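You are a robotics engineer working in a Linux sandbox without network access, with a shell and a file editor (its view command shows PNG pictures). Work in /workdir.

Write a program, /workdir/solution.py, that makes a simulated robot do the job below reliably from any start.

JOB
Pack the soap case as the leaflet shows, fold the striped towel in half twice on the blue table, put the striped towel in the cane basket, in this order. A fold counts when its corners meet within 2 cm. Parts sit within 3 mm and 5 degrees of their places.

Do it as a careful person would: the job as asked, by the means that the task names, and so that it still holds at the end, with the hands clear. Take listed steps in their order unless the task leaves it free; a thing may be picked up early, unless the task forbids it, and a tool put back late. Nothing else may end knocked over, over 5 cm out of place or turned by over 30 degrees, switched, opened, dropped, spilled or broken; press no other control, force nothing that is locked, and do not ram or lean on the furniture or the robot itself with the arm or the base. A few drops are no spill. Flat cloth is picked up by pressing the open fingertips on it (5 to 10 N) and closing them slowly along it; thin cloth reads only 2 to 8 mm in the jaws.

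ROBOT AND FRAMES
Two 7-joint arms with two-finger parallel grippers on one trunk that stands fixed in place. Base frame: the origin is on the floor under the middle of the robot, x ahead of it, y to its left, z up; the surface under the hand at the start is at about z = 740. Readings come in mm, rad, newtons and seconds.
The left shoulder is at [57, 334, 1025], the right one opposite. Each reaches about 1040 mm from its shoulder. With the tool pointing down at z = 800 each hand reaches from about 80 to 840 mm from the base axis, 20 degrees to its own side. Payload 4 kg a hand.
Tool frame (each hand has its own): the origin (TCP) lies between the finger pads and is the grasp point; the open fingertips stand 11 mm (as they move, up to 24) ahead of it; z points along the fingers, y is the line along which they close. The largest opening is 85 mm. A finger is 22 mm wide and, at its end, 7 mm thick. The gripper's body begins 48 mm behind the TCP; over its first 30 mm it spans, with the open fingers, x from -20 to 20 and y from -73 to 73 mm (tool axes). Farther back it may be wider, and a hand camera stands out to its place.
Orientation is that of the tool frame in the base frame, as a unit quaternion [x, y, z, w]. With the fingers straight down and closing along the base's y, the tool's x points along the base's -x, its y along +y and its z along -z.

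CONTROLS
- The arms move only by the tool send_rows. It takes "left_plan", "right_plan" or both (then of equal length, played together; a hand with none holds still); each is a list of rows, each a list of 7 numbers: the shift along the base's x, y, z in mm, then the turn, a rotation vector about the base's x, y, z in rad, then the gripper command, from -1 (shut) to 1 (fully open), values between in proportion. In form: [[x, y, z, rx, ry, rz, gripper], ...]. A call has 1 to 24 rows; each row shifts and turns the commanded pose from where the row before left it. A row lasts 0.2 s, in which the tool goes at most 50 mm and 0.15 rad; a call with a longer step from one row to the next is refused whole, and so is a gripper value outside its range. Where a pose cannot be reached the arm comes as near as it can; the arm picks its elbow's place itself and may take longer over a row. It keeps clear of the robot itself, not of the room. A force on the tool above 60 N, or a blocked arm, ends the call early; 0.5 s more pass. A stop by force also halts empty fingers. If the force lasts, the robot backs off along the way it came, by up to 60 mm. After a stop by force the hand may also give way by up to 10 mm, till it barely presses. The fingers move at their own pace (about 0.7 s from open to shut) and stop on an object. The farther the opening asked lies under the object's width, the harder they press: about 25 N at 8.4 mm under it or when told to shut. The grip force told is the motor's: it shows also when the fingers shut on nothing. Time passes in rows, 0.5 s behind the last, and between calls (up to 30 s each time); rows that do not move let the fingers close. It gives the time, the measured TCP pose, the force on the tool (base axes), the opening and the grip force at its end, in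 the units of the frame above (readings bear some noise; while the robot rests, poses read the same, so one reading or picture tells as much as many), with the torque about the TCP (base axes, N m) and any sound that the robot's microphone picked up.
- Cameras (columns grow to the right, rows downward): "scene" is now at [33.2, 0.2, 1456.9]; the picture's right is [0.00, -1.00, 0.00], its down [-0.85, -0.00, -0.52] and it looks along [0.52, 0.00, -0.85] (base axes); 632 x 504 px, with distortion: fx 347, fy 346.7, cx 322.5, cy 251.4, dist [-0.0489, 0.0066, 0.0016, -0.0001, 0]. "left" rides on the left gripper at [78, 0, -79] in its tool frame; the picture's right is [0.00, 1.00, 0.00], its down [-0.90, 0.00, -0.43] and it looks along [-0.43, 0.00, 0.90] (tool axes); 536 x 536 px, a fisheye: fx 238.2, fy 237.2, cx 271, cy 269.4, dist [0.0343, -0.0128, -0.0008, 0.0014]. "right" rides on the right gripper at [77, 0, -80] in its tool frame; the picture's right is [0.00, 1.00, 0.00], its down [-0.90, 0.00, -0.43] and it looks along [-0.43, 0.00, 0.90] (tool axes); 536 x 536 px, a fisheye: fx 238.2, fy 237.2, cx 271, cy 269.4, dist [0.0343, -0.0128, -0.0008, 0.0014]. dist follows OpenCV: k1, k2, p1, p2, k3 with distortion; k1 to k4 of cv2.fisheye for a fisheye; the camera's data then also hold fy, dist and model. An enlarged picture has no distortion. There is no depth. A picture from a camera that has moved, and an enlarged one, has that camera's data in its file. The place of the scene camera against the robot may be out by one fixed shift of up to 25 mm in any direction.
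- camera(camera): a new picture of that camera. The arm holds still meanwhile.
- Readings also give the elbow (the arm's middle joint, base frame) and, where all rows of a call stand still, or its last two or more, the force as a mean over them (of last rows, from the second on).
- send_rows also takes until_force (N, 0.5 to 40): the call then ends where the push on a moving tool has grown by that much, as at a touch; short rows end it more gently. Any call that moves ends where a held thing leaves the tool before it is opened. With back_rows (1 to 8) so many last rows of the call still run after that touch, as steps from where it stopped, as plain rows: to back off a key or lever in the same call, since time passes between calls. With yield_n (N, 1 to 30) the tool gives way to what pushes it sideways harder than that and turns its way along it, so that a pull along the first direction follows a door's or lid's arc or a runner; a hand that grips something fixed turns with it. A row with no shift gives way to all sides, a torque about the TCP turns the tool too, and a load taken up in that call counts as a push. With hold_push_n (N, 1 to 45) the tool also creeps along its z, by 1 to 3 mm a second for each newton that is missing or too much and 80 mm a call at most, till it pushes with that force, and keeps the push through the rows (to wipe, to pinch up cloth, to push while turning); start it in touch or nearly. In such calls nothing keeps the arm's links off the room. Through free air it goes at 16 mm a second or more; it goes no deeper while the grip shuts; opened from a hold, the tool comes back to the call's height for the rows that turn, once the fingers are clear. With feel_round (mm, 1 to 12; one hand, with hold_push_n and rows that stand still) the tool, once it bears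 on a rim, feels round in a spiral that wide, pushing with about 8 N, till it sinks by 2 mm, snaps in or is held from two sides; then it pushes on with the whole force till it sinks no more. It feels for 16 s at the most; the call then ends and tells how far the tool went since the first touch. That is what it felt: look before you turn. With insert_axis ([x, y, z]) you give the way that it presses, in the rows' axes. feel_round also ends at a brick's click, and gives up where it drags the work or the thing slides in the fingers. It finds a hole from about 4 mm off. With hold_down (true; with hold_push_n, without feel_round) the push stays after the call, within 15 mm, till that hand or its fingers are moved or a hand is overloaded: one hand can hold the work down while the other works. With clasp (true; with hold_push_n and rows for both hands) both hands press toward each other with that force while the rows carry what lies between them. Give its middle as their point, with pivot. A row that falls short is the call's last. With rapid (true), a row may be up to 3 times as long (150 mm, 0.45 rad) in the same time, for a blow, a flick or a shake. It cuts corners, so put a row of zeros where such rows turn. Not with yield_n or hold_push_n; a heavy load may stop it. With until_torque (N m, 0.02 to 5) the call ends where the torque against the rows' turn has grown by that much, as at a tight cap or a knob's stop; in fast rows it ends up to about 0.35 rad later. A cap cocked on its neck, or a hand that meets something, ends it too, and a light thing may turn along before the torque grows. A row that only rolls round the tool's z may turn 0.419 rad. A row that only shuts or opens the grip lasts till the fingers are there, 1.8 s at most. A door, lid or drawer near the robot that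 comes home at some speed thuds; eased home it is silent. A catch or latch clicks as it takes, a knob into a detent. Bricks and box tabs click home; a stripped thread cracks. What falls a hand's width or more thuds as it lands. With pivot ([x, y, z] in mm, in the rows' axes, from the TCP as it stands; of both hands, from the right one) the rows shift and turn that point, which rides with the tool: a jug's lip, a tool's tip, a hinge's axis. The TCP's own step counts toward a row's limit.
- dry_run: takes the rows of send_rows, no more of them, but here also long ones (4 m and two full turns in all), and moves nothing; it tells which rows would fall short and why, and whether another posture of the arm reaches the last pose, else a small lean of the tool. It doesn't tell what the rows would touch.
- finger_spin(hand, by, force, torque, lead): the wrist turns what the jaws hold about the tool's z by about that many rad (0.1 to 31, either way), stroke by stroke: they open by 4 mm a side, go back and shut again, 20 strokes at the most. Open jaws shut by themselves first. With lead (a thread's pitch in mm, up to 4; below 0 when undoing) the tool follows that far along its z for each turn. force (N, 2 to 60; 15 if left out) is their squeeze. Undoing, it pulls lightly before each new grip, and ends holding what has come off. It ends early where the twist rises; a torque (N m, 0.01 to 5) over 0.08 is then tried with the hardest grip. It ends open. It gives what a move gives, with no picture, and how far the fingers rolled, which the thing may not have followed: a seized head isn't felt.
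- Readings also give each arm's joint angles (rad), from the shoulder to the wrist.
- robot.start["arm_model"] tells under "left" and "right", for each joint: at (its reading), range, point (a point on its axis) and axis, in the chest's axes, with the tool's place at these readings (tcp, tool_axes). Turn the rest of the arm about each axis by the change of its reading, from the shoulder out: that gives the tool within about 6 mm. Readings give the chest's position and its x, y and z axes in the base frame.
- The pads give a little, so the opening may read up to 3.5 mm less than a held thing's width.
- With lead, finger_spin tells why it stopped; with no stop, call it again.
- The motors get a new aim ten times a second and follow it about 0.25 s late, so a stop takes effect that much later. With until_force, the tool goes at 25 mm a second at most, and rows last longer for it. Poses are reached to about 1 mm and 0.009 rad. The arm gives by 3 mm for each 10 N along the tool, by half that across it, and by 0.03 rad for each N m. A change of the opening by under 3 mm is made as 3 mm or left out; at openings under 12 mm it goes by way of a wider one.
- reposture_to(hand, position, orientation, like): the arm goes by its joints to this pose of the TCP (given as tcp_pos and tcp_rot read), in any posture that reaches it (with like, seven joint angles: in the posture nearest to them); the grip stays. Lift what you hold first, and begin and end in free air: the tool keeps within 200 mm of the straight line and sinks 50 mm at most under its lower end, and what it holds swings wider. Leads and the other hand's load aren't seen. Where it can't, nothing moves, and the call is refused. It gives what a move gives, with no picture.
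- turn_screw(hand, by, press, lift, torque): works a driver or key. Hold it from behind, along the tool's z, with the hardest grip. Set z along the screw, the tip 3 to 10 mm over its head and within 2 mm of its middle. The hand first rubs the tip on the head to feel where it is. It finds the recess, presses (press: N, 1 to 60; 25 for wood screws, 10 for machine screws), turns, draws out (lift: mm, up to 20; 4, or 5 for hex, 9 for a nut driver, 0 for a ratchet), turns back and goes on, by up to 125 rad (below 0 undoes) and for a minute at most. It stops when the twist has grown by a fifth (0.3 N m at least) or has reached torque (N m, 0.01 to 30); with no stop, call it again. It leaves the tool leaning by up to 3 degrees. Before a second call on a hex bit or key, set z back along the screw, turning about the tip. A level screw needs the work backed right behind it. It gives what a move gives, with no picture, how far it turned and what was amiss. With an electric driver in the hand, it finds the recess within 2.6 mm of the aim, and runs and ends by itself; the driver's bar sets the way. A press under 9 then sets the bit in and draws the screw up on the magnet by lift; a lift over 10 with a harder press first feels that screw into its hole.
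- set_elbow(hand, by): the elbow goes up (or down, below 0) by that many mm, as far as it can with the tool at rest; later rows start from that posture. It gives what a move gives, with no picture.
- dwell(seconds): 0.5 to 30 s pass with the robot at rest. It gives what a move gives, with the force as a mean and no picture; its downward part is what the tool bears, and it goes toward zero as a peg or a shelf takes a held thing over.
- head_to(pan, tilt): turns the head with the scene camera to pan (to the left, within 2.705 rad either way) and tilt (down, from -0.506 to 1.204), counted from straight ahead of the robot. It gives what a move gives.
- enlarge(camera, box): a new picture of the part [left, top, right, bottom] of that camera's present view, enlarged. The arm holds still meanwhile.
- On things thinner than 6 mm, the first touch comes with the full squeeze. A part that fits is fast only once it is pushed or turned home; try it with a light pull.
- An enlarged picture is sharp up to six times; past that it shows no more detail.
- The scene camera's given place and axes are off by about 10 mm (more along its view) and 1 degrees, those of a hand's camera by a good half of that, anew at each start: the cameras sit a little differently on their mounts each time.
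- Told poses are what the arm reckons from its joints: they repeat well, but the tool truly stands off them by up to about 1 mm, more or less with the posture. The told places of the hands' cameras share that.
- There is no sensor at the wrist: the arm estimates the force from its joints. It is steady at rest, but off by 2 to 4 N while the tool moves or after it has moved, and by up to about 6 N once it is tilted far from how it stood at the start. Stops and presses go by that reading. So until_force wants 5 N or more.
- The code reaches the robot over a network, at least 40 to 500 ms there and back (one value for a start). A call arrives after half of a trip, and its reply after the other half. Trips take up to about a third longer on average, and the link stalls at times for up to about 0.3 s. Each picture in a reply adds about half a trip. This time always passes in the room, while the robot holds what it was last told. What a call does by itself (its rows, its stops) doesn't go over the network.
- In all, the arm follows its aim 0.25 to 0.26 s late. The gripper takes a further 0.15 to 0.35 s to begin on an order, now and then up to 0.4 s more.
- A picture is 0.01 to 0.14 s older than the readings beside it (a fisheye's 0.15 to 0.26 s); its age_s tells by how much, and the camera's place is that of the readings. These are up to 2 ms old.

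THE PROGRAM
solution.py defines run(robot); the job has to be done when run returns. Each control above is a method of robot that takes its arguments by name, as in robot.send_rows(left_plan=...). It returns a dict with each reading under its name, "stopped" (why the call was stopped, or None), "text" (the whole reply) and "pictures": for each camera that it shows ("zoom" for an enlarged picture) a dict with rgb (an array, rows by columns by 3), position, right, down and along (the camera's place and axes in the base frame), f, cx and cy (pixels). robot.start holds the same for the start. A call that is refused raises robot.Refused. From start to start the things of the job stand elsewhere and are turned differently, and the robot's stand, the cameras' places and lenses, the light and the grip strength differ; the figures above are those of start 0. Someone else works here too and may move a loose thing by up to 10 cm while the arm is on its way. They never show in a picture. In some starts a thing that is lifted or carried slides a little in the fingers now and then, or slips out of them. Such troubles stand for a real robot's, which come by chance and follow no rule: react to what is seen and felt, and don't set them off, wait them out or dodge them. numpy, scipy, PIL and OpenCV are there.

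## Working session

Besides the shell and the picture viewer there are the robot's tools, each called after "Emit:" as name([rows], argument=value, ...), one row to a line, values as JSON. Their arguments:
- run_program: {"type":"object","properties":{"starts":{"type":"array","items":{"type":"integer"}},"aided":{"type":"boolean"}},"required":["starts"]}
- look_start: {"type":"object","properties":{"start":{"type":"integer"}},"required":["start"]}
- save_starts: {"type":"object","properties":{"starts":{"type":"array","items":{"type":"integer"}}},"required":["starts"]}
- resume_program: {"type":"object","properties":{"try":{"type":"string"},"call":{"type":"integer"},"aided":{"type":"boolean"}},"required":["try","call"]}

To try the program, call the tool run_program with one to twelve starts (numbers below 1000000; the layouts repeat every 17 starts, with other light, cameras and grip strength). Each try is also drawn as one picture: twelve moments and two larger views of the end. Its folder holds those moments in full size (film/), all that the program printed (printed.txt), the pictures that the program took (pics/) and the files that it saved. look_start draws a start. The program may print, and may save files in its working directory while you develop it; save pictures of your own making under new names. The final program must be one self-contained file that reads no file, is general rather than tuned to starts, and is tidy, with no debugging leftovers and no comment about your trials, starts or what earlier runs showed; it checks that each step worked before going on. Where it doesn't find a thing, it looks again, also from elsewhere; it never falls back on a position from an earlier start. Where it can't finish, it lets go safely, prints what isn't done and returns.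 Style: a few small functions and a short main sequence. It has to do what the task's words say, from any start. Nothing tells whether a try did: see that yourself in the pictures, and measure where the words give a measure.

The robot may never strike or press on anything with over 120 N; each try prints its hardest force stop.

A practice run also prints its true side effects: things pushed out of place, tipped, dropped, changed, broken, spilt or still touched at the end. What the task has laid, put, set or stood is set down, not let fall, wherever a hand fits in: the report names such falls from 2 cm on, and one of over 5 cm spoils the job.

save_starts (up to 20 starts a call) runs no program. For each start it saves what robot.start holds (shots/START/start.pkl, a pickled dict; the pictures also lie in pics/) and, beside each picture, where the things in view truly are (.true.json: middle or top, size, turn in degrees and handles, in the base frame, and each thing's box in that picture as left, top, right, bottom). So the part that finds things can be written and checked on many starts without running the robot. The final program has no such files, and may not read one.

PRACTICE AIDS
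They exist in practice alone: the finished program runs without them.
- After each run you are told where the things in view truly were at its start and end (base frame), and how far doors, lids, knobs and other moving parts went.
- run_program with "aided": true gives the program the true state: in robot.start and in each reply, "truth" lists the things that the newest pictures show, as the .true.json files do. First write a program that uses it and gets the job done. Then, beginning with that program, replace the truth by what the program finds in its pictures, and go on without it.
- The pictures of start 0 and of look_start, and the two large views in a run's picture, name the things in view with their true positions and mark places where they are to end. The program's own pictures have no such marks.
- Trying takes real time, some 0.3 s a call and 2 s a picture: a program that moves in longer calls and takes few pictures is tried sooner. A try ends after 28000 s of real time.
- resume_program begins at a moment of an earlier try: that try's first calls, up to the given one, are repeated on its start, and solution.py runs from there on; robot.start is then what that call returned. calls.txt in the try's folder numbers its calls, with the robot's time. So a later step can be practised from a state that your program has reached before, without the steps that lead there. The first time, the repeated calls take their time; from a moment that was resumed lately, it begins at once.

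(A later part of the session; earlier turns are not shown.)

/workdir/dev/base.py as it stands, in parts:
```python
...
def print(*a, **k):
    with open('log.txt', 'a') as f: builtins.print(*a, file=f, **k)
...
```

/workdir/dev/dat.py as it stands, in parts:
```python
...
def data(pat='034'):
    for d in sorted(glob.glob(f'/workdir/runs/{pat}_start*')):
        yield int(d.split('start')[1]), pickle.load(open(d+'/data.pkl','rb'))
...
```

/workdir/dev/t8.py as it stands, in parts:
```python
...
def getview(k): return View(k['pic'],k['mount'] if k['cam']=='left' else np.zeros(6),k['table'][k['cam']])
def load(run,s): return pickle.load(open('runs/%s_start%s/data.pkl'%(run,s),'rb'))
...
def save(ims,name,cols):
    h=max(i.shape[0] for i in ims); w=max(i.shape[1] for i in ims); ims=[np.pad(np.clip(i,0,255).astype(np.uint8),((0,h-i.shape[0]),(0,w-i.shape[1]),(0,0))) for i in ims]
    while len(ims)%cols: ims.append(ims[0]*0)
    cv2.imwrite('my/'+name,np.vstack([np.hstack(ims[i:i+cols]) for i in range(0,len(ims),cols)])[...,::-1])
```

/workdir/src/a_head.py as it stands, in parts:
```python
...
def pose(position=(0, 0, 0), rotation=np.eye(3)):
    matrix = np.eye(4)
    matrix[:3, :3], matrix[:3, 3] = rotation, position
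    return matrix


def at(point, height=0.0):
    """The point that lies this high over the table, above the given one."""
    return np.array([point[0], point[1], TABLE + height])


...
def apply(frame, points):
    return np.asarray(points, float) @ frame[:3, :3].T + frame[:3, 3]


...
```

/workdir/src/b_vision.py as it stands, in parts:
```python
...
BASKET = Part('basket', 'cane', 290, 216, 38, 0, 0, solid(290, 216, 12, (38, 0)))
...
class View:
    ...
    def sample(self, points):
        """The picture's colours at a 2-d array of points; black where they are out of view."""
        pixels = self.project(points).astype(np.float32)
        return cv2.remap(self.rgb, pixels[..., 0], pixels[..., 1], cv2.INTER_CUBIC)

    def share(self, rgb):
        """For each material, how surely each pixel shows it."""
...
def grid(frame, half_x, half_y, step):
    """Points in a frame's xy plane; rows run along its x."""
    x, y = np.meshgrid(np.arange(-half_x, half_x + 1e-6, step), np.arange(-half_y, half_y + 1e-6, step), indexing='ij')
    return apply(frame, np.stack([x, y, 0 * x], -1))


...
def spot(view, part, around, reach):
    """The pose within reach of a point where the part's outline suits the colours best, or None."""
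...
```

```bash
cd /workdir; cat src/c_motion.py src/d_case.py
```

```text
# ---------------------------------------------------------------- moving

LEFT, RIGHT = HANDS = ('left', 'right')
SIDE = {LEFT: 1, RIGHT: -1}
CAMERA = np.array([78.0, 0, -79])
EASY_JOINTS = [-.36, .37, -.6, 1.62, .22, 1.21, 1.29]
CLEAR = 75  # nothing that lies on the table reaches this high


def down(yaw):
    """Fingers straight down. At yaw 0 the hand's camera is on the robot's side of the hand."""
    return turn(Z * yaw) @ np.diag([-1.0, 1, -1])


def lean(direction, angle):
    """The turn that makes downward fingers point a little along a horizontal direction."""
    return turn(np.cross(direction, Z) * angle)


def tips_ahead(opening):
    return np.sqrt(57.15 ** 2 - (opening / 2 - 4.9) ** 2) - 32


def hand_yaw(hand, frame):
    """The yaw as in down(), counted through the range that this wrist can roll."""
    return SIDE[hand] * ((SIDE[hand] * heading(-frame[:3, 0]) + .3) % (2 * np.pi) - .3)


def raised(frame, height):
    return pose(Z * height) @ frame


def in_reach(hand, frame):
    """The same place, with the fingers leaning outward as far as the arm needs to get there."""
    shoulder, point = np.array([57, 334 * SIDE[hand], 1025]), frame[:3, 3]
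    for angle in np.arange(0, .8, .01):
        rotation = lean(flat(point - shoulder), angle) @ frame[:3, :3]
        if np.linalg.norm(point - 310 * rotation[:, 2] - shoulder) < 719:
            break
    return pose(point, rotation)


class Rig:
    """The robot with its latest readings."""

    def __init__(self, robot):
        self.robot, self.state = robot, robot.start
        self.asked = {hand: 85.0 for hand in HANDS}
        self.mount = {name: np.zeros(6) for name in (LEFT, RIGHT, 'scene')}
        self.table = {}

    def tool(self, hand):
        return pose(self.state[hand + '_tcp_pos'], Rotation.from_quat(self.state[hand + '_tcp_rot']).as_matrix())

    def opening(self, hand):
        return self.state[hand + '_opening']

    def look(self, camera=LEFT):
        picture = self.robot.camera(camera=camera)['pictures'][camera]
        view = View(picture, self.mount[camera], self.table.get(camera))
        self.table[camera] = view.table
        keep(self, camera, picture)  # dev
        return view

    def closer(self, view, points):
        """An enlarged picture of these points of the left hand's present view."""
        pixels = view.project(points)
        middle, half = (pixels.min(0) + pixels.max(0)) / 2, np.ptp(pixels, axis=0).max() / 2 + 8
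        box = np.clip(np.r_[middle - half, middle + half], 0, len(view.rgb) - 1)
        picture = self.robot.enlarge(camera=LEFT, box=[int(x) for x in box])['pictures']['zoom']
        keep(self, 'zoom', picture)  # dev
        return View(picture, self.mount[LEFT], view.table)

    def row(self, hand, shift=(0, 0, 0), spin=(0, 0, 0)):
        return [float(x) for x in (*shift, *spin, np.clip(self.asked[hand] / 42.5 - 1, -1, 1))]

    def play(self, plans, **options):
        """Send the rows of one or both hands. Gives the reason if they were stopped."""
        for first in range(0, len(next(iter(plans.values()))), 24):
            rows = {hand + '_plan': plan[first:first + 24] for hand, plan in plans.items()}
            self.state = self.robot.send_rows(**rows, **options)
            if self.state['stopped']:
                log('    stop', self.state['stopped'][:70])  # dev
                return self.state['stopped']
        return None

    def plan(self, paths, step, settle):
        """Rows that take each hand through its list of poses, all hands in time with each other."""
        plans = {hand: [] for hand in paths}
        now = {hand: self.tool(hand) for hand in paths}
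        for goals in zip(*paths.values()):
            legs = {}
            for hand, goal in zip(paths, goals):
                roll = hand_yaw(hand, goal) - hand_yaw(hand, now[hand])
                tilt = Rotation.from_matrix(goal[:3, :3] @ (turn(Z * roll) @ now[hand][:3, :3]).T).as_rotvec()
                legs[hand] = goal[:3, 3] - now[hand][:3, 3], roll, tilt
                now[hand] = goal
            count = int(max(1 + max(np.linalg.norm(shift) / step, np.hypot(roll, np.linalg.norm(tilt)) / .14)
                            for shift, roll, tilt in legs.values()))
            for hand, (shift, roll, tilt) in legs.items():
                turns = [turn(turn(Z * roll * (s - 1)) @ tilt * s) @ turn(Z * roll * s) for s in np.linspace(0, 1, count + 1)]
                plans[hand] += [self.row(hand, shift / count, Rotation.from_matrix(b @ a.T).as_rotvec())
                                for a, b in zip(turns, turns[1:])]
        return {hand: rows + [self.row(hand)] * settle for hand, rows in plans.items()}

    def move(self, paths, step=45, settle=1):
        """Follow the paths through free air and make sure that the hands arrive."""
        stop = self.play(self.plan(paths, step, settle))
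        if stop and 'left the tool' in stop:
            stop = self.play(self.plan({hand: path[-1:] for hand, path in paths.items()}, step, settle))
        for hand, path in paths.items():
            if stop or np.linalg.norm(self.tool(hand)[:3, 3] - path[-1][:3, 3]) > 15:
                why(self, paths)  # dev
                raise Trouble(f'the {hand} hand did not get to its place')

    def go(self, hand, *path, **options):
        self.move({hand: [in_reach(hand, frame) for frame in path]}, **options)

    def feel(self, hand, goal, step=5, force=7):
        """Go slowly toward a pose till something is touched. Gives the height that was still missing."""
        self.play(self.plan({hand: [goal]}, step, 0), until_force=force)
        return self.tool(hand)[2, 3] - goal[2, 3]

    def jaws(self, opening, *hands, rows=3):
        self.asked.update({hand: opening for hand in hands})
        self.play({hand: [self.row(hand)] * rows for hand in hands})

    def rise(self, hand, height=CLEAR + 30, step=30):
        """Go straight up till the tool point is this high above the table."""
        tool = self.tool(hand)
        if tool[2, 3] < TABLE + height - 1:
            self.go(hand, raised(tool, TABLE + height - tool[2, 3]), step=step, settle=0)

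    def ready(self, hand, point):
        """Bring an arm, by its joints, into the posture that leaves its wrist the widest roll."""
        self.state = self.robot.reposture_to(
            hand=hand, position=list(point), like=EASY_JOINTS,
            orientation=Rotation.from_matrix(down(SIDE[hand] * np.pi / 2)).as_quat().tolist())


def camera_over(point, height, yaw):
    """The tool pose that puts the hand's camera this high above a point of the table."""
    return pose(at(point, height) - down(yaw) @ CAMERA, down(yaw))


# ---------------------------------------------------------------- the soap case

SURVEY_POINTS = ((580, 300), (560, 450), (500, 150), (680, 330))


def above(frame):
    return camera_over(frame[:3, 3], 210, np.pi / 2)


def measure(view, part, around, reach):
    """The pose of a part that stands within reach of a point, or None."""
    frame = spot(view, part, around, reach)
    if frame is None:
        return None
    frame, met = trace(view, part, frame)
    if part is STRAINER and strainer_holes(view, frame):
        return (fit_holes(view, frame, (0, 1, 5)) or [frame])[0]
    return frame if met > .5 else None


def strainer_holes(view, frame):
    return fit_holes(view, trace(view, STRAINER, frame, range(6), (5, 3, 1.5))[0])


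def survey(rig, known, needed):
    """Look over the parts from high up, from one place after another till the needed one shows."""
    rig.rise(LEFT)
    for point in SURVEY_POINTS:
        rig.go(LEFT, camera_over(point, 390, np.pi / 2), settle=2)
        view = rig.look()
        seen = {part.name: spot(view, part, at(view.frame[:3, 3]), 300) for part in (CASE, *(part for part, _ in LEAFLET))}
        known.update({name: frame for name, frame in seen.items() if frame is not None})
        if seen[needed.name] is not None:
            return
    raise Trouble(f'the {needed.name} is not to be seen')


def locate(rig, known, part, vantage):
    """Measure a part from the tool pose that vantage gives for it, following it if it is no longer where it was."""
    for _ in range(6):
        if part.name not in known:
            survey(rig, known, part)
        before = known.pop(part.name)
        rig.go(LEFT, vantage(before), settle=2)
        view = rig.look()
        frame = measure(view, part, before[:3, 3], 30)
        if frame is None:
            frame = measure(view, part, before[:3, 3], 130)
        if frame is not None:
            known[part.name] = frame
            if apart(frame, before) < 20 and abs(wrap(heading(frame[:, 0]) - heading(before[:, 0]), np.pi)) < .25:
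                return frame, view
    raise Trouble(f'the {part.name} could not be measured')


def calibrate(rig, known):
    """Find how the left camera sits on its hand by looking at the strainer's holes from three sides."""
    for _ in range(4):
        sightings = []
        for yaw, shift, height in ((1.6, (40, -30, 0), 200), (4.4, (0, 0, 0), 175), (3.0, (-10, 50, 0), 220)):
            frame, view = locate(rig, known, STRAINER, lambda f: camera_over(f[:3, 3] + shift, height, yaw))
            holes = strainer_holes(view, frame)
            sightings += [(view, *holes)] if holes else []
        if len(sightings) == 3:
            mount, error = fit_mount(sightings)
            error > .2 and log('mount', error)  # dev
            if error < .45:
                rig.mount[LEFT] = mount
                known.clear()
                return
    raise Trouble("the hand's camera could not be calibrated")


def room_for_fingers(known, part, yaw):
    """The least gap between the open fingers round a part and the other parts."""
    centre = known[part.name][:3, 3]
    tips = [centre + turn(Z * yaw) @ (x, side * (part.span / 2 + 14), 0) for x in (-11, 11) for side in (1, -1)]
    gaps = [25]
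    for other in (CASE, *(p for p, _ in LEAFLET)):
        if other is not part and other.name in known:
            local = abs(apply(np.linalg.inv(known[other.name]), tips))
            gaps.append(np.maximum(local[:, 0] - other.length / 2, local[:, 1] - other.width / 2).min())
    return min(gaps)


def grasp_pose(known, part, frame):
    """Where the tool takes a part. Far out it leans, which keeps the camera off the leaflet."""
    if part.length == part.width:
        yaws = np.arange(.4, 3, .2)
    else:
        across = heading(frame[:, 0]) + np.pi / 2 * (part is STRAINER)
        yaws = [yaw for yaw in across % np.pi + np.array([0, np.pi]) if .2 < yaw < 5.6]
    far = frame[0, 3] > 680
    liked = np.pi if part is STRAINER else 1.0 if far else 1.8
    yaw = min(yaws, key=lambda a: abs(a - liked) - room_for_fingers({**known, part.name: frame}, part, a) / 5)
    pitch = .25 * (far and np.cos(yaw) < -.6 and part is not LID)
    rotation = in_reach(LEFT, pose(at(frame[:3, 3], 45), lean(down(yaw)[:, 0], pitch) @ down(yaw)))[:3, :3]
    tips = frame[:3, 3] + Z * (part.tips + 11 * abs(rotation[2, 0]))
    return pose(tips - rotation[:, 2] * tips_ahead(part.span), rotation)


def holds(rig, part):
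    return max(part.span - 5, .7) < rig.opening(LEFT) < part.span + 3


def squared(held, part):
    """The pose in the hand once the jaws have centred the part and squared it to their pads."""
    up = held[:3, 2] * (1, 0, 1) / np.hypot(held[0, 2], held[2, 2])
    axes = (Y, np.cross(up, Y), up) if part is STRAINER else (np.cross(-Y, up), -Y, up)
    return pose(held[:3, 3] * (1, 0, 1), np.array(axes).T)


def grip(rig, part, frame, grasp):
    """Come down round a part and shut the jaws. Gives its pose in the tool's frame."""
    rig.asked[LEFT] = min(85, max(part.span + 13, 30))
    rig.go(LEFT, raised(grasp, 44 - part.tips), step=25, settle=0)
    if rig.feel(LEFT, grasp) > 3:
        raise Trouble(f'the fingers met something on the way to the {part.name}')
    rig.jaws(0, LEFT, rows=4)
    log('   grip', rig.opening(LEFT), rig.state['left_grip_force'], (rig.tool(LEFT) - grasp)[:3, 3].round(1))  # dev
    if not holds(rig, part):
        raise Trouble(f'the {part.name} is not in the jaws')
    return squared(np.linalg.inv(rig.tool(LEFT)) @ frame, part)


def let_go(rig):
    rig.jaws(np.clip(rig.opening(LEFT) + 8, 20, 85), LEFT)
    rig.rise(LEFT, CLEAR + 45)


def seen_in_hand(rig, view, part, held):
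    """The part's pose in the hand as the picture shows it, for it may have slid."""
    def shown(points):
        return points[:, 0] > 25 if part is LID else (abs(points[:, 0]) > 11) | (points[:, 2] < part.tips - 10)

    tool = rig.tool(LEFT)
    if not holds(rig, part):
        raise Trouble(f'the {part.name} has slipped out')
    if part is STRAINER:
        holes = fit_holes(view, tool @ held)
        seen, met = (holes[0], 1) if holes else (None, 0)
    else:
        seen, met = trace(view, part, tool @ held, (0,), shown=shown, on_table=False)
    inhand(rig, part, tool @ held, tool @ held if seen is None else seen, met)  # dev
    if met < .3:
        raise Trouble(f'the {part.name} lies askew in the jaws')
    return np.linalg.inv(tool) @ seen


def case_axes(frame):
    """The case's frame with x toward the robot's right, as on the leaflet."""
    return frame if frame[1, 0] < 0 else frame @ pose(rotation=turn(Z * np.pi))


def by_holes(view, case):
    """The case's pose made finer by the holes of the strainer in it, if enough of them show."""
    holes = fit_holes(view, raised(case, 4), (0, 1, 5))
    return raised(holes[0], -4) if holes and apart(holes[0], case) < 2 else case


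def find_case(rig, known, vantage, filled):
    """The case's pose and the picture it came from."""
    before = known.get(CASE.name)  # dev
    case, view = locate(rig, known, CASE, vantage)
    if filled:
        case = by_holes(view, case)
    else:
        case = trace(rig.closer(view, apply(case, CASE.hull)), CASE, case, searches=(1.5, 1))[0]
    known[CASE.name] = case_axes(case)
    note(rig, 'case', CASE, case, before)  # dev
    return known[CASE.name], view


def tool_for(place, held):
    """The tool pose that puts a held part in its place; of the two ways round, the one that suits the wrist."""
    ways = [place @ pose(rotation=turn(Z * half)) @ np.linalg.inv(held) for half in (0, np.pi)]
    return min(ways, key=lambda tool: abs(hand_yaw(LEFT, tool) - 2.4))


def aim(rig, known, part, held):
    """Bring the held part near the case and look at both. Gives the case's pose and the pose in the hand."""
    def vantage(case):
        rotation = tool_for(case, held)[:3, :3]
        shift, height = (5, 180) if part is LID else (-15, 210)
        return pose(at(case[:3, 3] + flat(rotation[:, 0]) * shift, height) - rotation @ CAMERA, rotation)

    if part is not LID:
        case, view = find_case(rig, known, vantage, part is not STRAINER)
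        return case, seen_in_hand(rig, view, part, held)
    case = known[CASE.name]
    rig.go(LEFT, vantage(case), settle=2)
    view, side = rig.look(), rig.tool(LEFT)[:3, 0] @ case[:3, 0]
    seen, met = trace(view, CASE, case, shown=lambda points: points[:, 0] * side > 30)
    log('   case under lid', (seen - case)[:2, 3].round(1), round(met, 2))  # dev
    if met < .6 or apart(seen, case) > 2:
        raise Trouble('the soap case has moved')
    return case, seen_in_hand(rig, view, part, held)


def insert(rig, part, place, held):
    """Lower the held part into its place, trying a little to each side if it meets the rim."""
    goal, depth = tool_for(place, held), TABLE + RIM - place[2, 3]
    rig.go(LEFT, raised(goal, depth + CLEAR - RIM), raised(goal, depth + 18), step=30, settle=0)
    for shift in ((0, 0), (1, 0), (-1, 0), (0, 1), (0, -1), (1, 1), (-1, -1), (1, -1), (-1, 1)):
        target = pose(place[:3, :2] @ shift * .8) @ goal
        rig.go(LEFT, raised(target, depth + 4), step=10, settle=0)
        missing = rig.feel(LEFT, raised(target, -1), step=3) - 1
        log('   down', shift, 'missing %.1f' % missing, (rig.tool(LEFT) - target)[:2, 3].round(1), rig.state['left_contact_force'], sound(rig))  # dev
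        if not holds(rig, part):
            return
        if missing < depth / 2:
            rig.feel(LEFT, raised(target, -8), step=1.5, force=12 if part is LID else 6)
            log('   press %.1f' % (rig.tool(LEFT) - target)[2, 3], sound(rig))  # dev
            return
    raise Trouble(f'the {part.name} does not go in')


def put_back(rig, part, grasp):
    """Set what the hand may still hold down where it was taken."""
    if holds(rig, part):
        rig.rise(LEFT, grasp[2, 3] - TABLE + CLEAR)
        rig.go(LEFT, raised(grasp, CLEAR), raised(grasp, 20), step=30, settle=0)
        rig.feel(LEFT, raised(grasp, -3))
    let_go(rig)


def carry_in(rig, known, part, where):
    """Take a part from the table and set it in its place in the case."""
    rig.asked[LEFT] = min(85, max(part.span + 13, 30))
    frame, _ = locate(rig, known, part, lambda f: raised(grasp_pose(known, part, f), CLEAR + 5 - part.tips))
    note(rig, 'pick', part, frame)  # dev
    grasp = grasp_pose(known, part, frame)
    try:
        held = grip(rig, part, frame, grasp)
        rig.go(LEFT, raised(grasp, 12), raised(grasp, CLEAR), step=20, settle=0)
        case, held = aim(rig, known, part, held)
        insert(rig, part, case @ pose(where), held)
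    except Trouble:
        put_back(rig, part, grasp)
        raise
    let_go(rig)


def found_in_case(view, part, case, where):
    """The pose of a part that stands at or near its place in the case, or None."""
    place = case @ pose(where)
    if part is STRAINER:
        return (fit_holes(view, place) or [None])[0]
    holes = find_holes(view, raised(case, 4), 1.5)[0]
    log('   holes under', np.sum(np.linalg.norm((holes - where)[:, :2], axis=1) < 16))  # dev
    if np.sum(np.linalg.norm((holes - where)[:, :2], axis=1) < 16) > 5:
        return None
    best = (1.25, None)
    for along in (0, -8, 8):
        frame, met = trace(view, part, place @ pose(X * along), searches=(6, 3, 1.5, 1.5), on_table=False)
        share = view.share(view.sample(grid(raised(frame, part.top), 9, 9, 2)))
        best = max(best, (met + np.maximum(share[part.colour], share['glare']).mean(), frame), key=lambda pair: pair[0])
    log('   top', round(best[0], 2))  # dev
    return best[1]


def inspect(rig, known, part, where):
    """Look straight down on the part's place. Gives that place and the part's pose, or None if it is not there."""
    for _ in range(3):
        before = known[CASE.name]
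        rig.go(LEFT, camera_over(apply(before, where), 190, hand_yaw(LEFT, rig.tool(LEFT))), settle=2)
        view = rig.look()
        if part is LID:
            frame, met = trace(view, LID, before @ pose(where), (0, 1, 2, 5), (5, 3, 1.5))
            return before @ pose(where), frame if met > .6 else None
        case, met = trace(view, CASE, before, searches=(3, 1.5))
        log('   case met', round(met, 2), round(apart(case, before), 1))  # dev
        if met > .55 and apart(case, before) < 2.5:
            known[CASE.name] = case = by_holes(view, case)
            note(rig, 'case', CASE, case, before)  # dev
            return case @ pose(where), found_in_case(view, part, case, where)
        find_case(rig, known, above, part is not STRAINER)
    raise Trouble('the soap case does not stay in its place')


def misplaced(place, frame):
    """How far a part is from its place, as a share of what is allowed."""
    offset = np.linalg.inv(place) @ frame
    return max(np.linalg.norm(offset[:3, 3]) / 3, np.linalg.norm(Rotation.from_matrix(offset[:3, :3]).as_rotvec()) / .087)


def adjust(rig, part, frame, place):
    """Take a part that stands a little off in the case, with the fingertips above the rim, and set it right."""
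    part = part._replace(tips=24) if part.span > 10 and part is not LID else part
    upright = pose(rotation=down(np.pi / 2 * (part is STRAINER))) @ pose(-Z * (part.tips + tips_ahead(part.span)))
    grasp = tool_for(frame, np.linalg.inv(upright))
    rig.asked[LEFT] = min(85, max(part.span + 13, 30))
    rig.go(LEFT, raised(grasp, CLEAR - part.tips), settle=0)
    goal = tool_for(place, grip(rig, part, frame, grasp))
    rig.go(LEFT, raised(grasp, 4), raised(goal, 4), step=4)
    rig.feel(LEFT, raised(goal, -3), step=1.5, force=6)
    let_go(rig)


def pack(rig, known, part, where):
    """Get one part into its place, looking each time how it has come to stand."""
    place = frame = None
    for attempt in range(6):
        try:
            if frame is None:
                carry_in(rig, known, part, where)
            else:
                adjust(rig, part, frame, place)
        except Trouble as trouble:
            print(f'Trying again: {trouble}.')
            log('TROUBLE', trouble)  # dev
            let_go(rig)
            find_case(rig, known, above, part is not STRAINER)
        place, frame = inspect(rig, known, part, where)
        report(rig, part, place, frame)  # dev
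        if frame is not None and misplaced(place, frame) < .5 + .08 * attempt:
            known.pop(part.name, None)
            return
    raise Trouble(f'the {part.name} is not in its place')


def pack_case(rig):
    known = {}
    calibrate(rig, known)
    survey(rig, known, CASE)
    for part, where in LEAFLET:
        pack(rig, known, part, where)
```

```bash
cd /workdir; cat src/e_cloth.py src/f_towel.py; cat dev/devtools.py dev/tw2.py dev/m3.py dev/m1.py dev/logs.sh
```

```text
# ---------------------------------------------------------------- handling cloth

def fingertips(point, height, rotation):
    """The tool pose that has the shut fingertips this high above a point of the table."""
    return pose(at(point, height) - rotation[:, 2] * 24, rotation)


def press(rig, plans, force):
    """Play rows while the hands press down. Cloth that springs out of the jaws ends a call; go on from there."""
    while next(iter(plans.values())):
        stop = rig.play(plans, hold_push_n=force)
        if not stop:
            return
        if 'left the tool' not in stop:
            raise Trouble('the fingers met something on the towel')
        done = int(re.search(r'row (\d+)', stop).group(1))
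        plans = {hand: rows[done:] for hand, rows in plans.items()}


def work_jaws(rig, hands, openings, force, creep):
    """Take the jaws through these openings while they press down. With creep, the hand follows one finger."""
    plans = {hand: [] for hand in hands}
    for opening, hand in product(openings, hands):
        shift = creep * (max(rig.asked[hand], 4) - max(opening, 4)) / 2
        rig.asked[hand] = opening
        plans[hand].append(rig.row(hand, shift))
    press(rig, plans, force)


def pinch(rig, cloth, grips, opening, force=7, creep=np.zeros(3)):
    """Press the open fingers on the cloth and close them slowly."""
    rig.asked.update({hand: opening for hand in grips})
    rig.move({hand: [raised(grip, CLEAR)] for hand, grip in grips.items()}, settle=2)
    if not unmoved(rig.look(next(iter(grips))), cloth):
        raise Trouble('the towel has moved')
    rig.move({hand: [raised(grip, 10)] for hand, grip in grips.items()})
    press(rig, {hand: [rig.row(hand)] * 8 for hand in grips}, force)
    work_jaws(rig, grips, [*np.linspace(opening, 15, round(opening / 6 - 1.5))[1:], 0, 0, 0, 0], force, creep)
    for _ in range(3):
        if min(rig.state[hand + '_grip_force'] for hand in grips) > 14:
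            break
        rig.play({hand: [rig.row(hand, Z)] + [rig.row(hand)] * 4 for hand in grips})
    log('   pinch', *[(rig.opening(h), rig.state[h + '_grip_force']) for h in grips])  # dev
    if not holding(rig, grips):
        unpinch(rig, grips, opening, force, creep)
        raise Trouble('the fingers did not get hold of the towel')


def unpinch(rig, hands, opening, force, creep):
    """Open the jaws while they press down, which draws the pinched ridge flat again."""
    press(rig, {hand: [rig.row(hand)] * 5 for hand in hands}, force)
    work_jaws(rig, hands, [*np.linspace(16, opening, round(opening / 8 - 1)), opening, opening], force, creep)


def holding(rig, hands):
    return all(rig.opening(hand) > 1.7 for hand in hands)


def check_held(rig, hands):
    if not holding(rig, hands):
        raise Trouble('the towel has slipped out')


def crease(point, yaw, height=0.0, tilt=0.0):
    """The frame of a held crease: y runs along it, x is the way it is laid; tilt makes the fingertips trail."""
    return pose(at(point, height), turn(Z * yaw) @ lean(-X, tilt))


def carry(rig, grips, start, frames, **options):
    """Take the hands, which hold the cloth at grips, along with a frame that goes from start through frames."""
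    rig.move({hand: [frame @ np.linalg.inv(start) @ grip for frame in frames] for hand, grip in grips.items()},
             **{'step': 20, **options})


def hands_off(rig, grips, start, point, yaw, tilt):
    """Open the jaws round the crease that they have brought to this point, and lift them off it."""
    rig.jaws(38, *grips, rows=4)
    carry(rig, grips, start, [crease(point + turn(Z * yaw) @ X * 20, yaw, 30, tilt), crease(point, yaw, 150)], step=25)


# ---------------------------------------------------------------- the towel

TOWEL_POINTS = ((560, -50), (480, 120), (520, -200), (680, 50))
BASKET_POINTS = ((600, -430), (500, -520), (700, -300), (520, -250))
SLANT = -.24  # of the towel after its first fold; the far forearm then passes the near wrist


def park(rig, hand):
    rig.rise(hand, 150)
    rig.go(hand, pose((460, 360 * SIDE[hand], 1020), down(SIDE[hand] * 2.2)), settle=0)


def view_of(rig, hand, point, height):
    rig.rise(hand, 150)
    rig.go(hand, camera_over(point, height, SIDE[hand] * (np.pi if hand == LEFT else np.pi / 2)), settle=2)
    return rig.look(hand)


def table_edge(rig):
    """How far ahead of the robot the table begins."""
    for x in (470, 380, 600):
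        view = view_of(rig, LEFT, (x, 0), 330)
        points = grid(standing((x, 0), 0), 200, 150, 2)
        shown = cv2.blur(view.share(view.sample(points))['table'], (5, 5)) > .5
        first = shown.argmax(0)
        if np.mean((first > 0) & (abs(first - np.median(first)) < 6)) > .5:
            return points[int(np.median(first)), 0, 0]
    raise Trouble("the table's edge is not to be seen")


def find_cloth(rig, shape, expected):
    """Measure the towel, which should have this shape. Gives it and the picture it came from."""
    for point in (expected, *TOWEL_POINTS):
        for _ in range(3):
            view = view_of(rig, LEFT, at(point) + X * 25, 320 if shape is TOWEL else 260)
            frame = spot(view, shape, at(point), 220)
            if frame is None:
                break
            cloth, point = fit_cloth(view, shape, frame), frame[:3, 3]
            seen(rig, shape, frame, cloth)  # dev
            if cloth and np.linalg.norm(view.frame[:2, 3] - point[:2] - (25, 0)) < 40:
                return cloth, view
    raise Trouble(f'the {shape.name} is not to be seen')


def checked(rig, shape, expected):
    """The towel and its picture, if it has the outline that its folds should give it."""
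    cloth, view = find_cloth(rig, shape, expected)
    if np.any(abs(cloth.size - (shape.length, shape.width)) > 22):
        raise Trouble(f'the {shape.name} measures {cloth.size[0]:.0f} by {cloth.size[1]:.0f} mm')
    return cloth, view


def edge_middle(view, cloth, axis, side):
    """Where the cloth ends in the middle of one of its sides."""
    way = side * cloth.frame[:3, axis]
    point = cloth.frame[:3, 3] + way * cloth.size[axis] / 2 + Z * 2
    edge = cloth_edge(view, point, way)
    return point if edge is None else edge


def first_fold(rig, cloth, view, edge):
    """Lift the towel by the middles of its short sides, so that it hangs doubled, and lay it down near the edge."""
    yaw = heading(cloth.frame[:, 0])
    points = {hand: edge_middle(view, cloth, 1, SIDE[hand]) - cloth.frame[:3, 1] * 10 * SIDE[hand] for hand in HANDS}
    grips = {hand: fingertips(points[hand], 0, down(yaw + SIDE[hand] * np.pi / 2)) for hand in HANDS}
    pinch(rig, cloth, grips, 50)
    start, way = crease(sum(points.values()) / 2, yaw), turn(Z * SLANT) @ X
    hem = at((edge + 78, np.clip(start[1, 3] + 18, -140, 25)))
    rig.move({hand: [raised(rig.tool(hand), 30)] for hand in HANDS}, step=15, settle=0)
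    t1 = T.get('t1', 0)
    carry(rig, grips, start, [raised(start, 137), crease(hem - way * 55, SLANT, 137, t1)], settle=3)
    check_held(rig, grips)
    carry(rig, grips, start, [crease(hem + way * far, SLANT, height, tilt) for far, height, tilt
                              in ((-55, 132, t1), (-30, 118, t1), (0, 100, t1), (120, 9, .12))])
    hands_off(rig, grips, start, hem + way * 120, SLANT, .12)
    return hem + way * 70


def second_grips(view, cloth):
    """Where the hands take the middle stripe: the right one on the crease, the left one on the lower layer's hem,
    which lies bare there by a few mm."""
    across, along = cloth.frame[:3, 0], cloth.frame[:3, 1]
    hem, fold = edge_middle(view, cloth, 0, -1), edge_middle(view, cloth, 0, 1)
    stripes = stripe_near(view, hem + across * 5, along), stripe_near(view, fold - across * 8, along)
    if any(stripe is None for stripe in stripes):
        raise Trouble("the towel's middle stripe does not show")
    hems = [cloth_edge(view, stripes[0] + along * 27 * side, -across, 15) for side in (1, -1)]
    if any(point is None for point in hems):
        raise Trouble("the towel's hem does not show")
    tips = hems[0] + across * (T.get('cover', 3) + 3), hems[1] + across * T.get('cover', 3)
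    points = {LEFT: sum(tips) / 2 - across * 11, RIGHT: stripes[1] + along * T.get('ot', -3)}
    log('   hem', [round((p - hem) @ across, 1) for p in hems], 'twist %.2f' % wrap(heading(tips[0] - tips[1]) - heading(along)))  # dev
    return points, {LEFT: fingertips(points[LEFT], 0, lean(across, -T.get('lean', .02)) @ down(heading(tips[0] - tips[1]) + np.pi / 2)),
                    RIGHT: fingertips(points[RIGHT], 0, lean(-across, .25) @ down(heading(across) - np.pi))}


def second_fold(rig, cloth, view, edge):
    """Lift the folded towel by its middle, turn it and draw it over the table's edge, which evens out its ends."""
    across, along = cloth.frame[:3, 0], cloth.frame[:3, 1]
    points, grips = second_grips(view, cloth)
    aimed(rig, 2, points)  # dev
    beside = {hand: at(points[hand] + Y * 130 * SIDE[hand], 140) for hand in HANDS}
    rig.move({hand: [pose(beside[hand], down(2.4 * SIDE[hand])), pose(beside[hand], grips[hand][:3, :3])] for hand in HANDS},
             settle=0)
    creep = along * T.get('creep', .6)
    pinch(rig, cloth, grips, 48, creep=creep)
    grips = {LEFT: pose(creep * 22) @ grips[LEFT], RIGHT: pose(creep * 22 + across * 4) @ grips[RIGHT]}
    start = crease(sum(points.values()) / 2 + creep * 22, heading(along))
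    origin, goal = start[:3, 3], at((edge + 48, max(cloth.frame[1, 3], .8 * (edge - 427))))
    rig.move({hand: [raised(rig.tool(hand), 30)] for hand in HANDS}, step=15, settle=0)
    carry(rig, grips, start, [crease(origin + (goal - origin) * share, heading(along) * (1 - share), 205 * up) for share, up
                              in ((0, .3), (.05, .55), (.15, .8), (.3, 1), (.5, 1), (.75, 1), (1, 1))], settle=3)
    rel(rig, 'hang2')  # dev
    check_held(rig, grips)
    paths = {LEFT: [], RIGHT: []}
    trail, hold = T.get('trail', .32), T.get('hold', 14)
    for far, height, tilt, trail in ((-75, 205, 0, trail), (-75, 130, 0, trail), (135, 100, .15, trail - .15), (190, 11, .15, 0)):
        carried = crease(goal + X * far, 0, height, tilt) @ np.linalg.inv(start)
        tips = apply(carried @ grips[LEFT], Z * 24)
        paths[LEFT].append(pose(tips, lean(-X, trail)) @ pose(-tips) @ carried @ grips[LEFT])
        paths[RIGHT].append(raised(carried @ grips[RIGHT], hold * (trail > 0)))
    rig.move(paths, step=20, settle=3)
    hands_off(rig, grips, start, goal + X * 190, 0, .15)
    return goal + X * 105


def find_basket(rig, expected):
    for point in (expected, *BASKET_POINTS):
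        for _ in range(3):
            view = view_of(rig, RIGHT, point, 300)
            frame = spot(view, BASKET, at(point), 220)
            if frame is None:
                break
            point = frame[:3, 3]
            seen(rig, BASKET, frame, None)  # dev
            if apart(frame, view.frame) < 80:
                return frame, view
    raise Trouble('the basket is not to be seen')


def take_packet(rig, cloth):
    """Pinch all four layers by the corners, the near finger keeping them in place, and lift them till the towel hangs."""
    o, side, inset, force = T.get('o', 80), T.get('side', 24), T.get('inset', 12), T.get('F', 13)
    along, yaw = cloth.frame[:3, 0], heading(cloth.frame[:, 0])
    point = apply(cloth.frame, (inset + o / 2 - cloth.size[0] / 2, cloth.size[1] / 2 - side - 12, 0))
    pinch(rig, cloth, {RIGHT: fingertips(point, 4, down(yaw - np.pi / 2))}, o, force, -along)
    rig.look(RIGHT)  # dev
    grips = {RIGHT: rig.tool(RIGHT)}
    start = crease(apply(grips[RIGHT], Z * 24), yaw)
    carry(rig, grips, start, [crease(start[:3, 3] + along * far, yaw, height)
                              for far, height in ((0, 20), (15, 60), (37, 92), (74, 143), (74, 183))])
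    rel(rig, 'hang3')  # dev
    check_held(rig, grips)
    return np.linalg.inv(start) @ grips[RIGHT]


def lay_in_basket(rig, held, basket):
    """Lower the hanging towel into the basket's far end, draw it out flat and open the jaws without moving its corners."""
    def over(x, y, height):
        return in_reach(RIGHT, crease(apply(basket, (x, y, 0)), heading(basket[:, 0]), height) @ held)

    for _ in range(3):
        rig.move({RIGHT: [over(70, 15, 205)]}, step=25, settle=3)
        seen_at = spot(rig.look(RIGHT), BASKET, basket[:3, 3], 130)
        spot.score < .9 and log('   basket again', round(spot.score, 2), None if seen_at is None else (seen_at - basket)[:2, 3].round())  # dev
        if seen_at is None or apart(seen_at, basket) < 20:
            break
        basket = seen_at
    check_held(rig, [RIGHT])
    rig.move({RIGHT: [over(*step) for step in ((70, 15, 138), (50, 17, 113), (20, 22, 88), (-77, 42, 35), (-67, 42, 14))]}, step=20)
    rig.look(RIGHT)  # dev
    unpinch(rig, [RIGHT], 74, T.get('F2', 13), basket[:3, 0] * T.get('undo', -1))
    rel(rig, 'END', heading(basket[:, 0]))  if rig.rise(RIGHT) is None else None # dev
    return basket


def put_in_basket(rig, cloth, view, edge):
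    park(rig, LEFT)
    basket = lay_in_basket(rig, *(take_packet(rig, cloth), rig.basket))
    return basket[:3, 3]


def fold_towel(rig):
    edge, place = table_edge(rig), TOWEL_POINTS[0]
    rig.basket = find_basket(rig, BASKET_POINTS[0])[0]
    for shape, step in ((TOWEL, first_fold), (STRIP, second_fold), (PACKET, put_in_basket)):
        for attempt in range(4):
            park(rig, RIGHT)
            cloth, view = checked(rig, shape, place)
            try:
                place = step(rig, cloth, view, edge)
                break
            except Trouble as trouble:
                log('TROUBLE', trouble)  # dev
                rig.jaws(40, *HANDS)
        shape is not PACKET and rel(rig, step.__name__, SLANT * (shape is TOWEL))  # dev
    basket, view = find_basket(rig, place)
    log('in basket', TRUE['striped towel'].get('lies_open'), apply(np.linalg.inv(basket), TRUE['striped towel']['corners'])[:, :2].round().tolist())  # dev
# ---- dev tools
import os, pickle, traceback
START = int(os.getcwd().split('start')[-1].split('_')[0]) if '_start' in os.getcwd() else 0
KEPT = []; TRUE = {}
NAMES = {'soap case': 'copper soap case', 'lid': 'copper case lid', 'strainer': 'soap strainer'}
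def log(*a):
    with open('log.txt', 'a') as f: print(*a, file=f)
def keep(rig, camera, picture):
    import inspect
    KEPT.append(dict(tag='/'.join(f.function for f in inspect.stack()[2:5]), cam=camera, pic=picture, tool={h: rig.tool(h) for h in HANDS}, mount=rig.mount[LEFT], table=dict(rig.table), time=rig.state['time'], opening=rig.opening(LEFT), truth=dict(TRUE), notes=[]))
def sound(rig):
    return [l for l in rig.state['text'].split('\n') if 'sound' in l.lower() or 'click' in l.lower() or 'thud' in l.lower()]
def note(rig, tag, part, frame, before=None):
    KEPT[-1]['notes'].append((tag, part.name, frame))
    t = TRUE.get(NAMES.get(part.name, part.name)); s = ''
    if t: s += ' true%s' % (frame[:2, 3] - t['centre'][:2]).round(1)
    if before is not None: s += ' moved%s %.2f' % ((frame - before)[:2, 3].round(1), np.degrees(wrap(heading(frame[:, 0]) - heading(before[:, 0]), np.pi)))
    log('%.0f' % rig.state['time'], tag, part.name, s)
def report(rig, part, place, frame):
    c, t = TRUE.get('copper soap case'), TRUE.get(NAMES.get(part.name, part.name)); s = ''
    if c and t: s = 'true %s foot %d yaw %d tilt %d' % ((turn(-Z * heading(place[:, 0])) @ (np.array(t['centre']) - c['centre']))[:2].round(1), t['foot_top_z'][0], (t['yaw'] - c['yaw'] + 90) % 180 - 90, t['tilt'])
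    log('   =>', part.name, None if frame is None else (np.linalg.inv(place) @ frame)[:3, 3].round(1), frame is not None and round(misplaced(place, frame), 2), s)
def inhand(rig, part, want, seen, met):
    d = np.linalg.inv(want) @ seen; t = TRUE.get(NAMES.get(part.name, part.name)); s = ''
    KEPT[-1]['notes'].append(('inhand', part.name, want))
    if t: s = 'true %s tilt %d' % ((apply(np.linalg.inv(want), t['centre']) - Z * t['size'][2] / 2).round(1), t['tilt'])
    log('   in hand', d[:3, 3].round(1), np.degrees(Rotation.from_matrix(d[:3, :3]).as_rotvec()).round(1), round(met, 2), s)
def why(rig, paths):
    rows = rig.plan({h: p[-1:] for h, p in paths.items()}, 45, 0)
    log('  WHY', rig.robot.dry_run(**{h + '_plan': r[:24] for h, r in rows.items()})['text'][:330].replace('\n', ' '))
    for h in paths: log('     ', h, np.round(rig.state[h + '_tcp_pos']), paths[h][-1][:3, 3].round(), np.round(rig.state[h + '_joint angles'], 2))
class Spy:
    def __init__(self, robot): self.r = robot; self.start = robot.start; self.Refused = robot.Refused
    def __getattr__(self, name):
        def call(**kw):
            r = getattr(self.r, name)(**kw)
            if name in ('camera', 'enlarge'): TRUE.update({t['name']: t for t in r.get('truth') or []})
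            return r
        return call
def dev_run(robot, main):
    TRUE.update({t['name']: t for t in robot.start.get('truth') or []})
    try: main(Spy(robot))
    except Exception: log(' '.join(re.findall(r', in (\w+)', traceback.format_exc())), traceback.format_exc()[-90:].split('\n')[-2])
    robot.head_to(pan=2.6, tilt=-.4)
    pickle.dump(KEPT, open('data.pkl', 'wb'))
T = {}
def truth(rig, name='striped towel'):
    rig.robot.camera(camera='scene'); return TRUE.get(name)
def spread(c): return round(max(np.linalg.norm(p-q) for p in c for q in c))
def rel(rig, tag, yaw=0):
    if not TRUE: return
    t = truth(rig); c = np.array(t['own_corners'], float); m = c.mean(0); d = turn(Z*yaw)@X; e = np.cross(Z, d)
    log('  %d' % rig.state['time'], tag, ' '.join('%s(%d,%d,%d)' % (n, round((p-m)@d), round((p-m)@e), p[2]-741) for n, p in zip(('NL','NR','FR','FL'), c)), 'top', int(t['top_z']-741), 'S', spread(c))
def seen(rig, shape, frame, cloth):
    s = '%s %.2f' % (shape.name[-5:], spot.score)
    if cloth: s += ' size %s n%d' % (cloth.size.round(), len(cloth.edges))
    if TRUE and shape is BASKET: s += ' err %s' % (frame[:2, 3]-TRUE['hamam basket']['top'][:2]).round()
    if cloth and (abs(cloth.size-(shape.length, shape.width)).max() > 5 or len(cloth.edges) < 13) or spot.score < .9: log('  seen', s)
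def aimed(rig, k, P):
    if not TRUE: return
    c = np.array(TRUE['striped towel']['own_corners'], float); nl, nr, fr, fl = c; ey = flat(c[0]+c[3]-c[1]-c[2]) if k < 3 else Y; ex = np.cross(ey, Z); M = c.mean(0)
    W = {1: {LEFT: (fl+nl)/2-ey*16, RIGHT: (fr+nr)/2+ey*4}, 2: {LEFT: ex*(((nl+nr)/2)@ex-10)+ey*(((fr+fl)/2)@ey+2), RIGHT: M+ex*127-ey*6}, 3: {RIGHT: np.array([c[:, 0].max()-4, M[1], 0])}}[k]
    log('   aim err', *[np.round([(P[h]-W[h])@ex, (P[h]-W[h])@ey], 1) for h in P])
def main(robot):
    rig = Rig(robot); V = START//17 % 12
    T.update(t1=[0, .25, .45][V % 3], cover=[2.2, 3.5][V % 2], creep=[0, .5][V//2 % 2], ot=[-1, -4][V//6], undo=[-1, -.5][V//3 % 2]); log(V, *T.values())
    rig.ready(RIGHT, (420, -380, 1040)); rig.ready(LEFT, (520, 340, 1040))
    calibrate(rig, {}); fold_towel(rig)
def run(robot): dev_run(robot, main)
def main(robot):
    rig = Rig(robot)
    rig.ready(RIGHT, (420, -380, 1040)); rig.ready(LEFT, (520, 340, 1040))
    pack_case(rig); log('done', rig.state['time'])
def run(robot): dev_run(robot, main)
#!/bin/bash
for d in $(ls -d /workdir/runs/$1_start* | sort -t t -k3 -V); do echo "== ${d##*start}"; grep -v "${2:-zzzz}" $d/log.txt | cut -c1-${3:-330}; done
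```

```bash
cd /workdir; dev/logs.sh 049 "aim err\|hem \|hang2\|first_fold\|seen\|in basket\|stop\|unmoved" 150 | head -90; ls runs | tail -3; ls runs/$(ls runs | grep 049_ | head -1); cat dev/t8.py
```

```text
== 2858
0 0 2.2 0 -1 -1
   pinch (2.3, 36.3) (2.3, 36.3)
   pinch (2.1, 36.8) (4.4, 4.7)
  116 second_fold NL(1,6,0) NR(1,-3,5) FR(-2,0,3) FL(1,-3,2) top 26 S 10
   pinch (7.6, 30.2)
  143 hang3 NL(3,6,171) NR(-6,-4,169) FR(1,0,170) FL(2,-2,170) top 209 S 13
  160 END NL(11,2,5) NR(-6,-1,7) FR(-4,1,6) FL(-1,-2,5) top 28 S 17
== 2878
1 0.25 3.5 0 -1 -1
   pinch (2.5, 22.3) (3.2, 2.4)
   pinch (2.5, 22.5) (3.6, 22.5)
  126 second_fold NL(1,7,0) NR(0,-4,5) FR(0,1,3) FL(0,-5,2) top 23 S 12
   pinch (14.4, 21.4)
  152 hang3 NL(1,8,157) NR(-1,-4,165) FR(0,0,164) FL(1,-4,161) top 210 S 15
  168 END NL(3,6,7) NR(-4,-1,5) FR(-1,2,7) FL(3,-7,6) top 40 S 13
== 2898
2 0.45 2.2 0.5 -1 -1
   pinch (2.4, 38.8) (2.4, 39.0)
   pinch (2.1, 38.9) (3.8, 14.2)
  95 second_fold NL(2,8,0) NR(0,-4,5) FR(0,0,3) FL(0,-4,2) top 22 S 13
   pinch (13.3, 35.3)
  120 hang3 NL(2,8,163) NR(-2,-5,165) FR(0,0,165) FL(1,-2,163) top 208 S 14
  136 END NL(7,8,5) NR(-4,-5,7) FR(-2,-1,7) FL(-1,-3,6) top 38 S 18
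== 2918
3 0 3.5 0.5 -1 -0.5
   pinch (2.2, 34.6) (2.2, 35.0)
   pinch (1.9, 34.4) (3.3, 34.8)
  99 second_fold NL(-6,-2,0) NR(10,10,3) FR(0,2,3) FL(-4,-10,2) top 30 S 25
   pinch (8.9, 33.6)
  126 hang3 NL(-16,-4,137) NR(10,9,182) FR(8,7,185) FL(-3,-11,165) top 215 S 55
  142 END NL(4,-2,5) NR(8,12,8) FR(-6,5,5) FL(-7,-15,5) top 43 S 30
== 2938
4 0.25 2.2 0 -1 -0.5
   pinch (2.8, 7.8) (4.8, 3.4)
   pinch (2.0, 33.8) (4.8, 3.8)
  140 second_fold NL(-2,5,0) NR(0,-4,5) FR(2,5,3) FL(0,-7,2) top 25 S 12
   pinch (14.8, 33.5)
  169 hang3 NL(1,14,143) NR(-1,-6,161) FR(2,0,161) FL(-2,-8,148) top 206 S 27
  189 END NL(14,15,5) NR(-13,-11,6) FR(7,3,8) FL(-8,-8,7) top 32 S 38
== 2941
5 0.45 3.5 0 -1 -0.5
   pinch (2.4, 43.4) (2.4, 43.8)
   pinch (2.0, 44.4) (2.9, 43.6)
  102 second_fold NL(-4,5,0) NR(0,-3,19) FR(0,8,15) FL(4,-9,11) top 30 S 21
   pinch (12.8, 42.7)
  127 hang3 NL(2,6,163) NR(-2,-4,167) FR(-2,5,167) FL(1,-7,165) top 208 S 13
  143 END NL(3,3,5) NR(-7,-2,6) FR(0,7,7) FL(4,-9,7) top 36 S 16
== 2961
6 0 2.2 0.5 -4 -1
   pinch (2.5, 39.7) (2.5, 40.0)
   pinch (2.5, 8.3) (3.6, 16.3)
  111 second_fold NL(1,10,0) NR(0,-4,5) FR(-1,0,3) FL(0,-4,2) top 24 S 15
   pinch (13.1, 28.6)
  136 hang3 NL(2,9,156) NR(-2,-4,163) FR(-2,-2,162) FL(2,-4,159) top 205 S 16
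  150 END NL(2,8,5) NR(-3,-2,5) FR(-2,0,5) FL(3,-6,5) top 43 S 13
== 2982
7 0.25 3.5 0.5 -4 -1
   pinch (2.3, 27.7) (2.3, 27.9)
   pinch (2.3, 7.9) (3.2, 28.8)
  126 second_fold NL(0,10,0) NR(0,-6,5) FR(-1,-2,3) FL(1,-2,2) top 21 S 16
   pinch (7.5, 17.8)
  152 hang3 NL(4,10,160) NR(-3,-6,166) FR(-2,-2,165) FL(1,-2,163) top 210 S 18
  169 END NL(2,6,6) NR(-2,-2,9) FR(-1,-2,7) FL(2,-4,6) top 38 S 10
== 3004
8 0.45 2.2 0 -4 -1
   pinch (2.4, 37.9) (2.4, 38.0)
   pinch (2.0, 38.4) (4.1, 7.0)
  114 second_fold NL(0,0,0) NR(0,-2,5) FR(1,6,3) FL(0,-4,1) top 25 S 11
   pinch (14.8, 35.0)
  139 hang3 NL(-89,-8,4) NR(23,0,167) FR(29,7,163) FL(36,1,160) top 208 S 200
  154 END NL(105,11,5) NR(-38,-6,9) FR(-35,0,7) FL(-32,-6,5) top 45 S 145
== 3025
9 0 3.5 0 -4 -0.5
   pinch (2.2, 41.0) (2.2, 40.8)
   pinch (1.9, 40.5) (4.1, 7.4)
  113 second_fold NL(-2,-1,0) NR(2,1,5) FR(2,7,3) FL(-1,-8,2) top 27 S 15
   pinch (8.5, 40.5)
  137 hang3 NL(5,2,161) NR(-6,-6,175) FR(-2,8,165) FL(2,-4,164) top 211 S 20
  152 END NL(2,0,5) NR(-2,-3,10) FR(-2,8,7) FL(2,-6,7) top 30 S 15
== 3032
10 0.25 2.2 0.5 -4 -0.5
   pinch (4.3, 2.9) (2.4, 23.7)
   pinch (2.9, 2.3) (3.1, 24.3)
  120 second_fold NL(0,0,0) NR(0,0,5) FR(-2,2,3) FL(2,-2,2) top 24 S 5
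   pinch (10.3, 23.0)
  145 hang3 NL(3,0,160) NR(-4,-2,169) FR(-2,2,165) FL(3,0,163) top 210 S 12
  159 END NL(3,-2,5) NR(-2,1,7) FR(-1,4,6) FL(0,-3,5) top 38 S 7
== 3047
11 0.45 3.5 0.5 -4 -0.5
049_start3025
049_start3032
049_start3047
calls.txt
data.pkl
film
film.png
log.txt
pics
printed.txt
solution.py
import pickle,glob,sys,time
exec(open('src/a_head.py').read()); exec(open('src/b_vision.py').read()); log=print
def getview(k): return View(k['pic'],k['mount'] if k['cam']=='left' else np.zeros(6),k['table'][k['cam']])
def load(run,s): return pickle.load(open('runs/%s_start%s/data.pkl'%(run,s),'rb'))
def top(v,c,hx,hy,s=1,z=2): return v.sample(grid(standing(c,0,z),hx,hy,s))[::-1,::-1]
def mark(im,c,hx,hy,s,p,col=(0,255,0)): cv2.circle(im,(int((hy-(p[1]-c[1]))/s),int((hx-(p[0]-c[0]))/s)),2,col,-1)
def save(ims,name,cols):
    h=max(i.shape[0] for i in ims); w=max(i.shape[1] for i in ims); ims=[np.pad(np.clip(i,0,255).astype(np.uint8),((0,h-i.shape[0]),(0,w-i.shape[1]),(0,0))) for i in ims]
    while len(ims)%cols: ims.append(ims[0]*0)
    cv2.imwrite('my/'+name,np.vstack([np.hstack(ims[i:i+cols]) for i in range(0,len(ims),cols)])[...,::-1])
```

```bash
cd /workdir; cat > dev/t12.py <<'E'
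exec(open('dev/t8.py').read())
ims=[]
for d in sorted(glob.glob('runs/049_start*')):
    K=pickle.load(open(d+'/data.pkl','rb'))
    out=[]
    for k in (next(k for k in K if 'find_basket' in k['tag']), K[-1]):
        v=getview(k); f=spot(v,BASKET,at(v.frame[:3,3]),220)
        if f is None: out.append(None); continue
        P=grid(f@pose(Z*8),170,130,2); rgb=v.sample(P); sh=v.share(rgb)
        m=cv2.blur(sh['cloth']-sh['cane'],(7,7))>.2
        inner=(abs(apply(np.linalg.inv(f),P))[...,:2]<(140,103)).all(-1)
        out.append((round(spot.score,2), round((m&inner).sum()*4/200/143,2), round((m&~inner).sum()*4/200/143,2)))
    ims+= [rgb, np.repeat(m[...,None]*255,3,-1)]
    print(d[-4:],out)
save(ims,'a1.png',8)
E
python3 dev/t12.py
```

```text
2858 [(np.float32(1.28), np.float64(0.0), np.float64(0.14)), (np.float32(1.0), np.float64(0.92), np.float64(0.16))]
2878 [(np.float32(1.26), np.float64(0.0), np.float64(0.11)), (np.float32(1.04), np.float64(0.75), np.float64(0.16))]
2898 [(np.float32(1.27), np.float64(0.0), np.float64(0.01)), (np.float32(1.05), np.float64(0.87), np.float64(0.1))]
2918 [(np.float32(1.2), np.float64(0.0), np.float64(0.21)), (np.float32(0.99), np.float64(0.8), np.float64(0.16))]
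2938 [(np.float32(1.14), np.float64(0.06), np.float64(0.32)), (np.float32(0.92), np.float64(0.85), np.float64(0.26))]
2941 [(np.float32(1.32), np.float64(0.0), np.float64(0.09)), (np.float32(1.08), np.float64(0.8), np.float64(0.08))]
2961 [(np.float32(1.18), np.float64(0.0), np.float64(0.03)), (np.float32(1.04), np.float64(0.79), np.float64(0.12))]
2982 [(np.float32(1.13), np.float64(0.02), np.float64(0.09)), (np.float32(1.02), np.float64(0.71), np.float64(0.1))]
3004 [(np.float32(1.27), np.float64(0.0), np.float64(0.16)), (np.float32(1.01), np.float64(0.88), np.float64(0.14))]
3025 [(np.float32(1.33), np.float64(0.0), np.float64(0.18)), (np.float32(1.01), np.float64(0.98), np.float64(0.19))]
3032 [(np.float32(1.25), np.float64(0.0), np.float64(0.15)), (np.float32(1.04), np.float64(0.8), np.float64(0.13))]
3047 [(np.float32(1.29), np.float64(0.0), np.float64(0.17)), (np.float32(1.01), np.float64(0.83), np.float64(0.22))]
```

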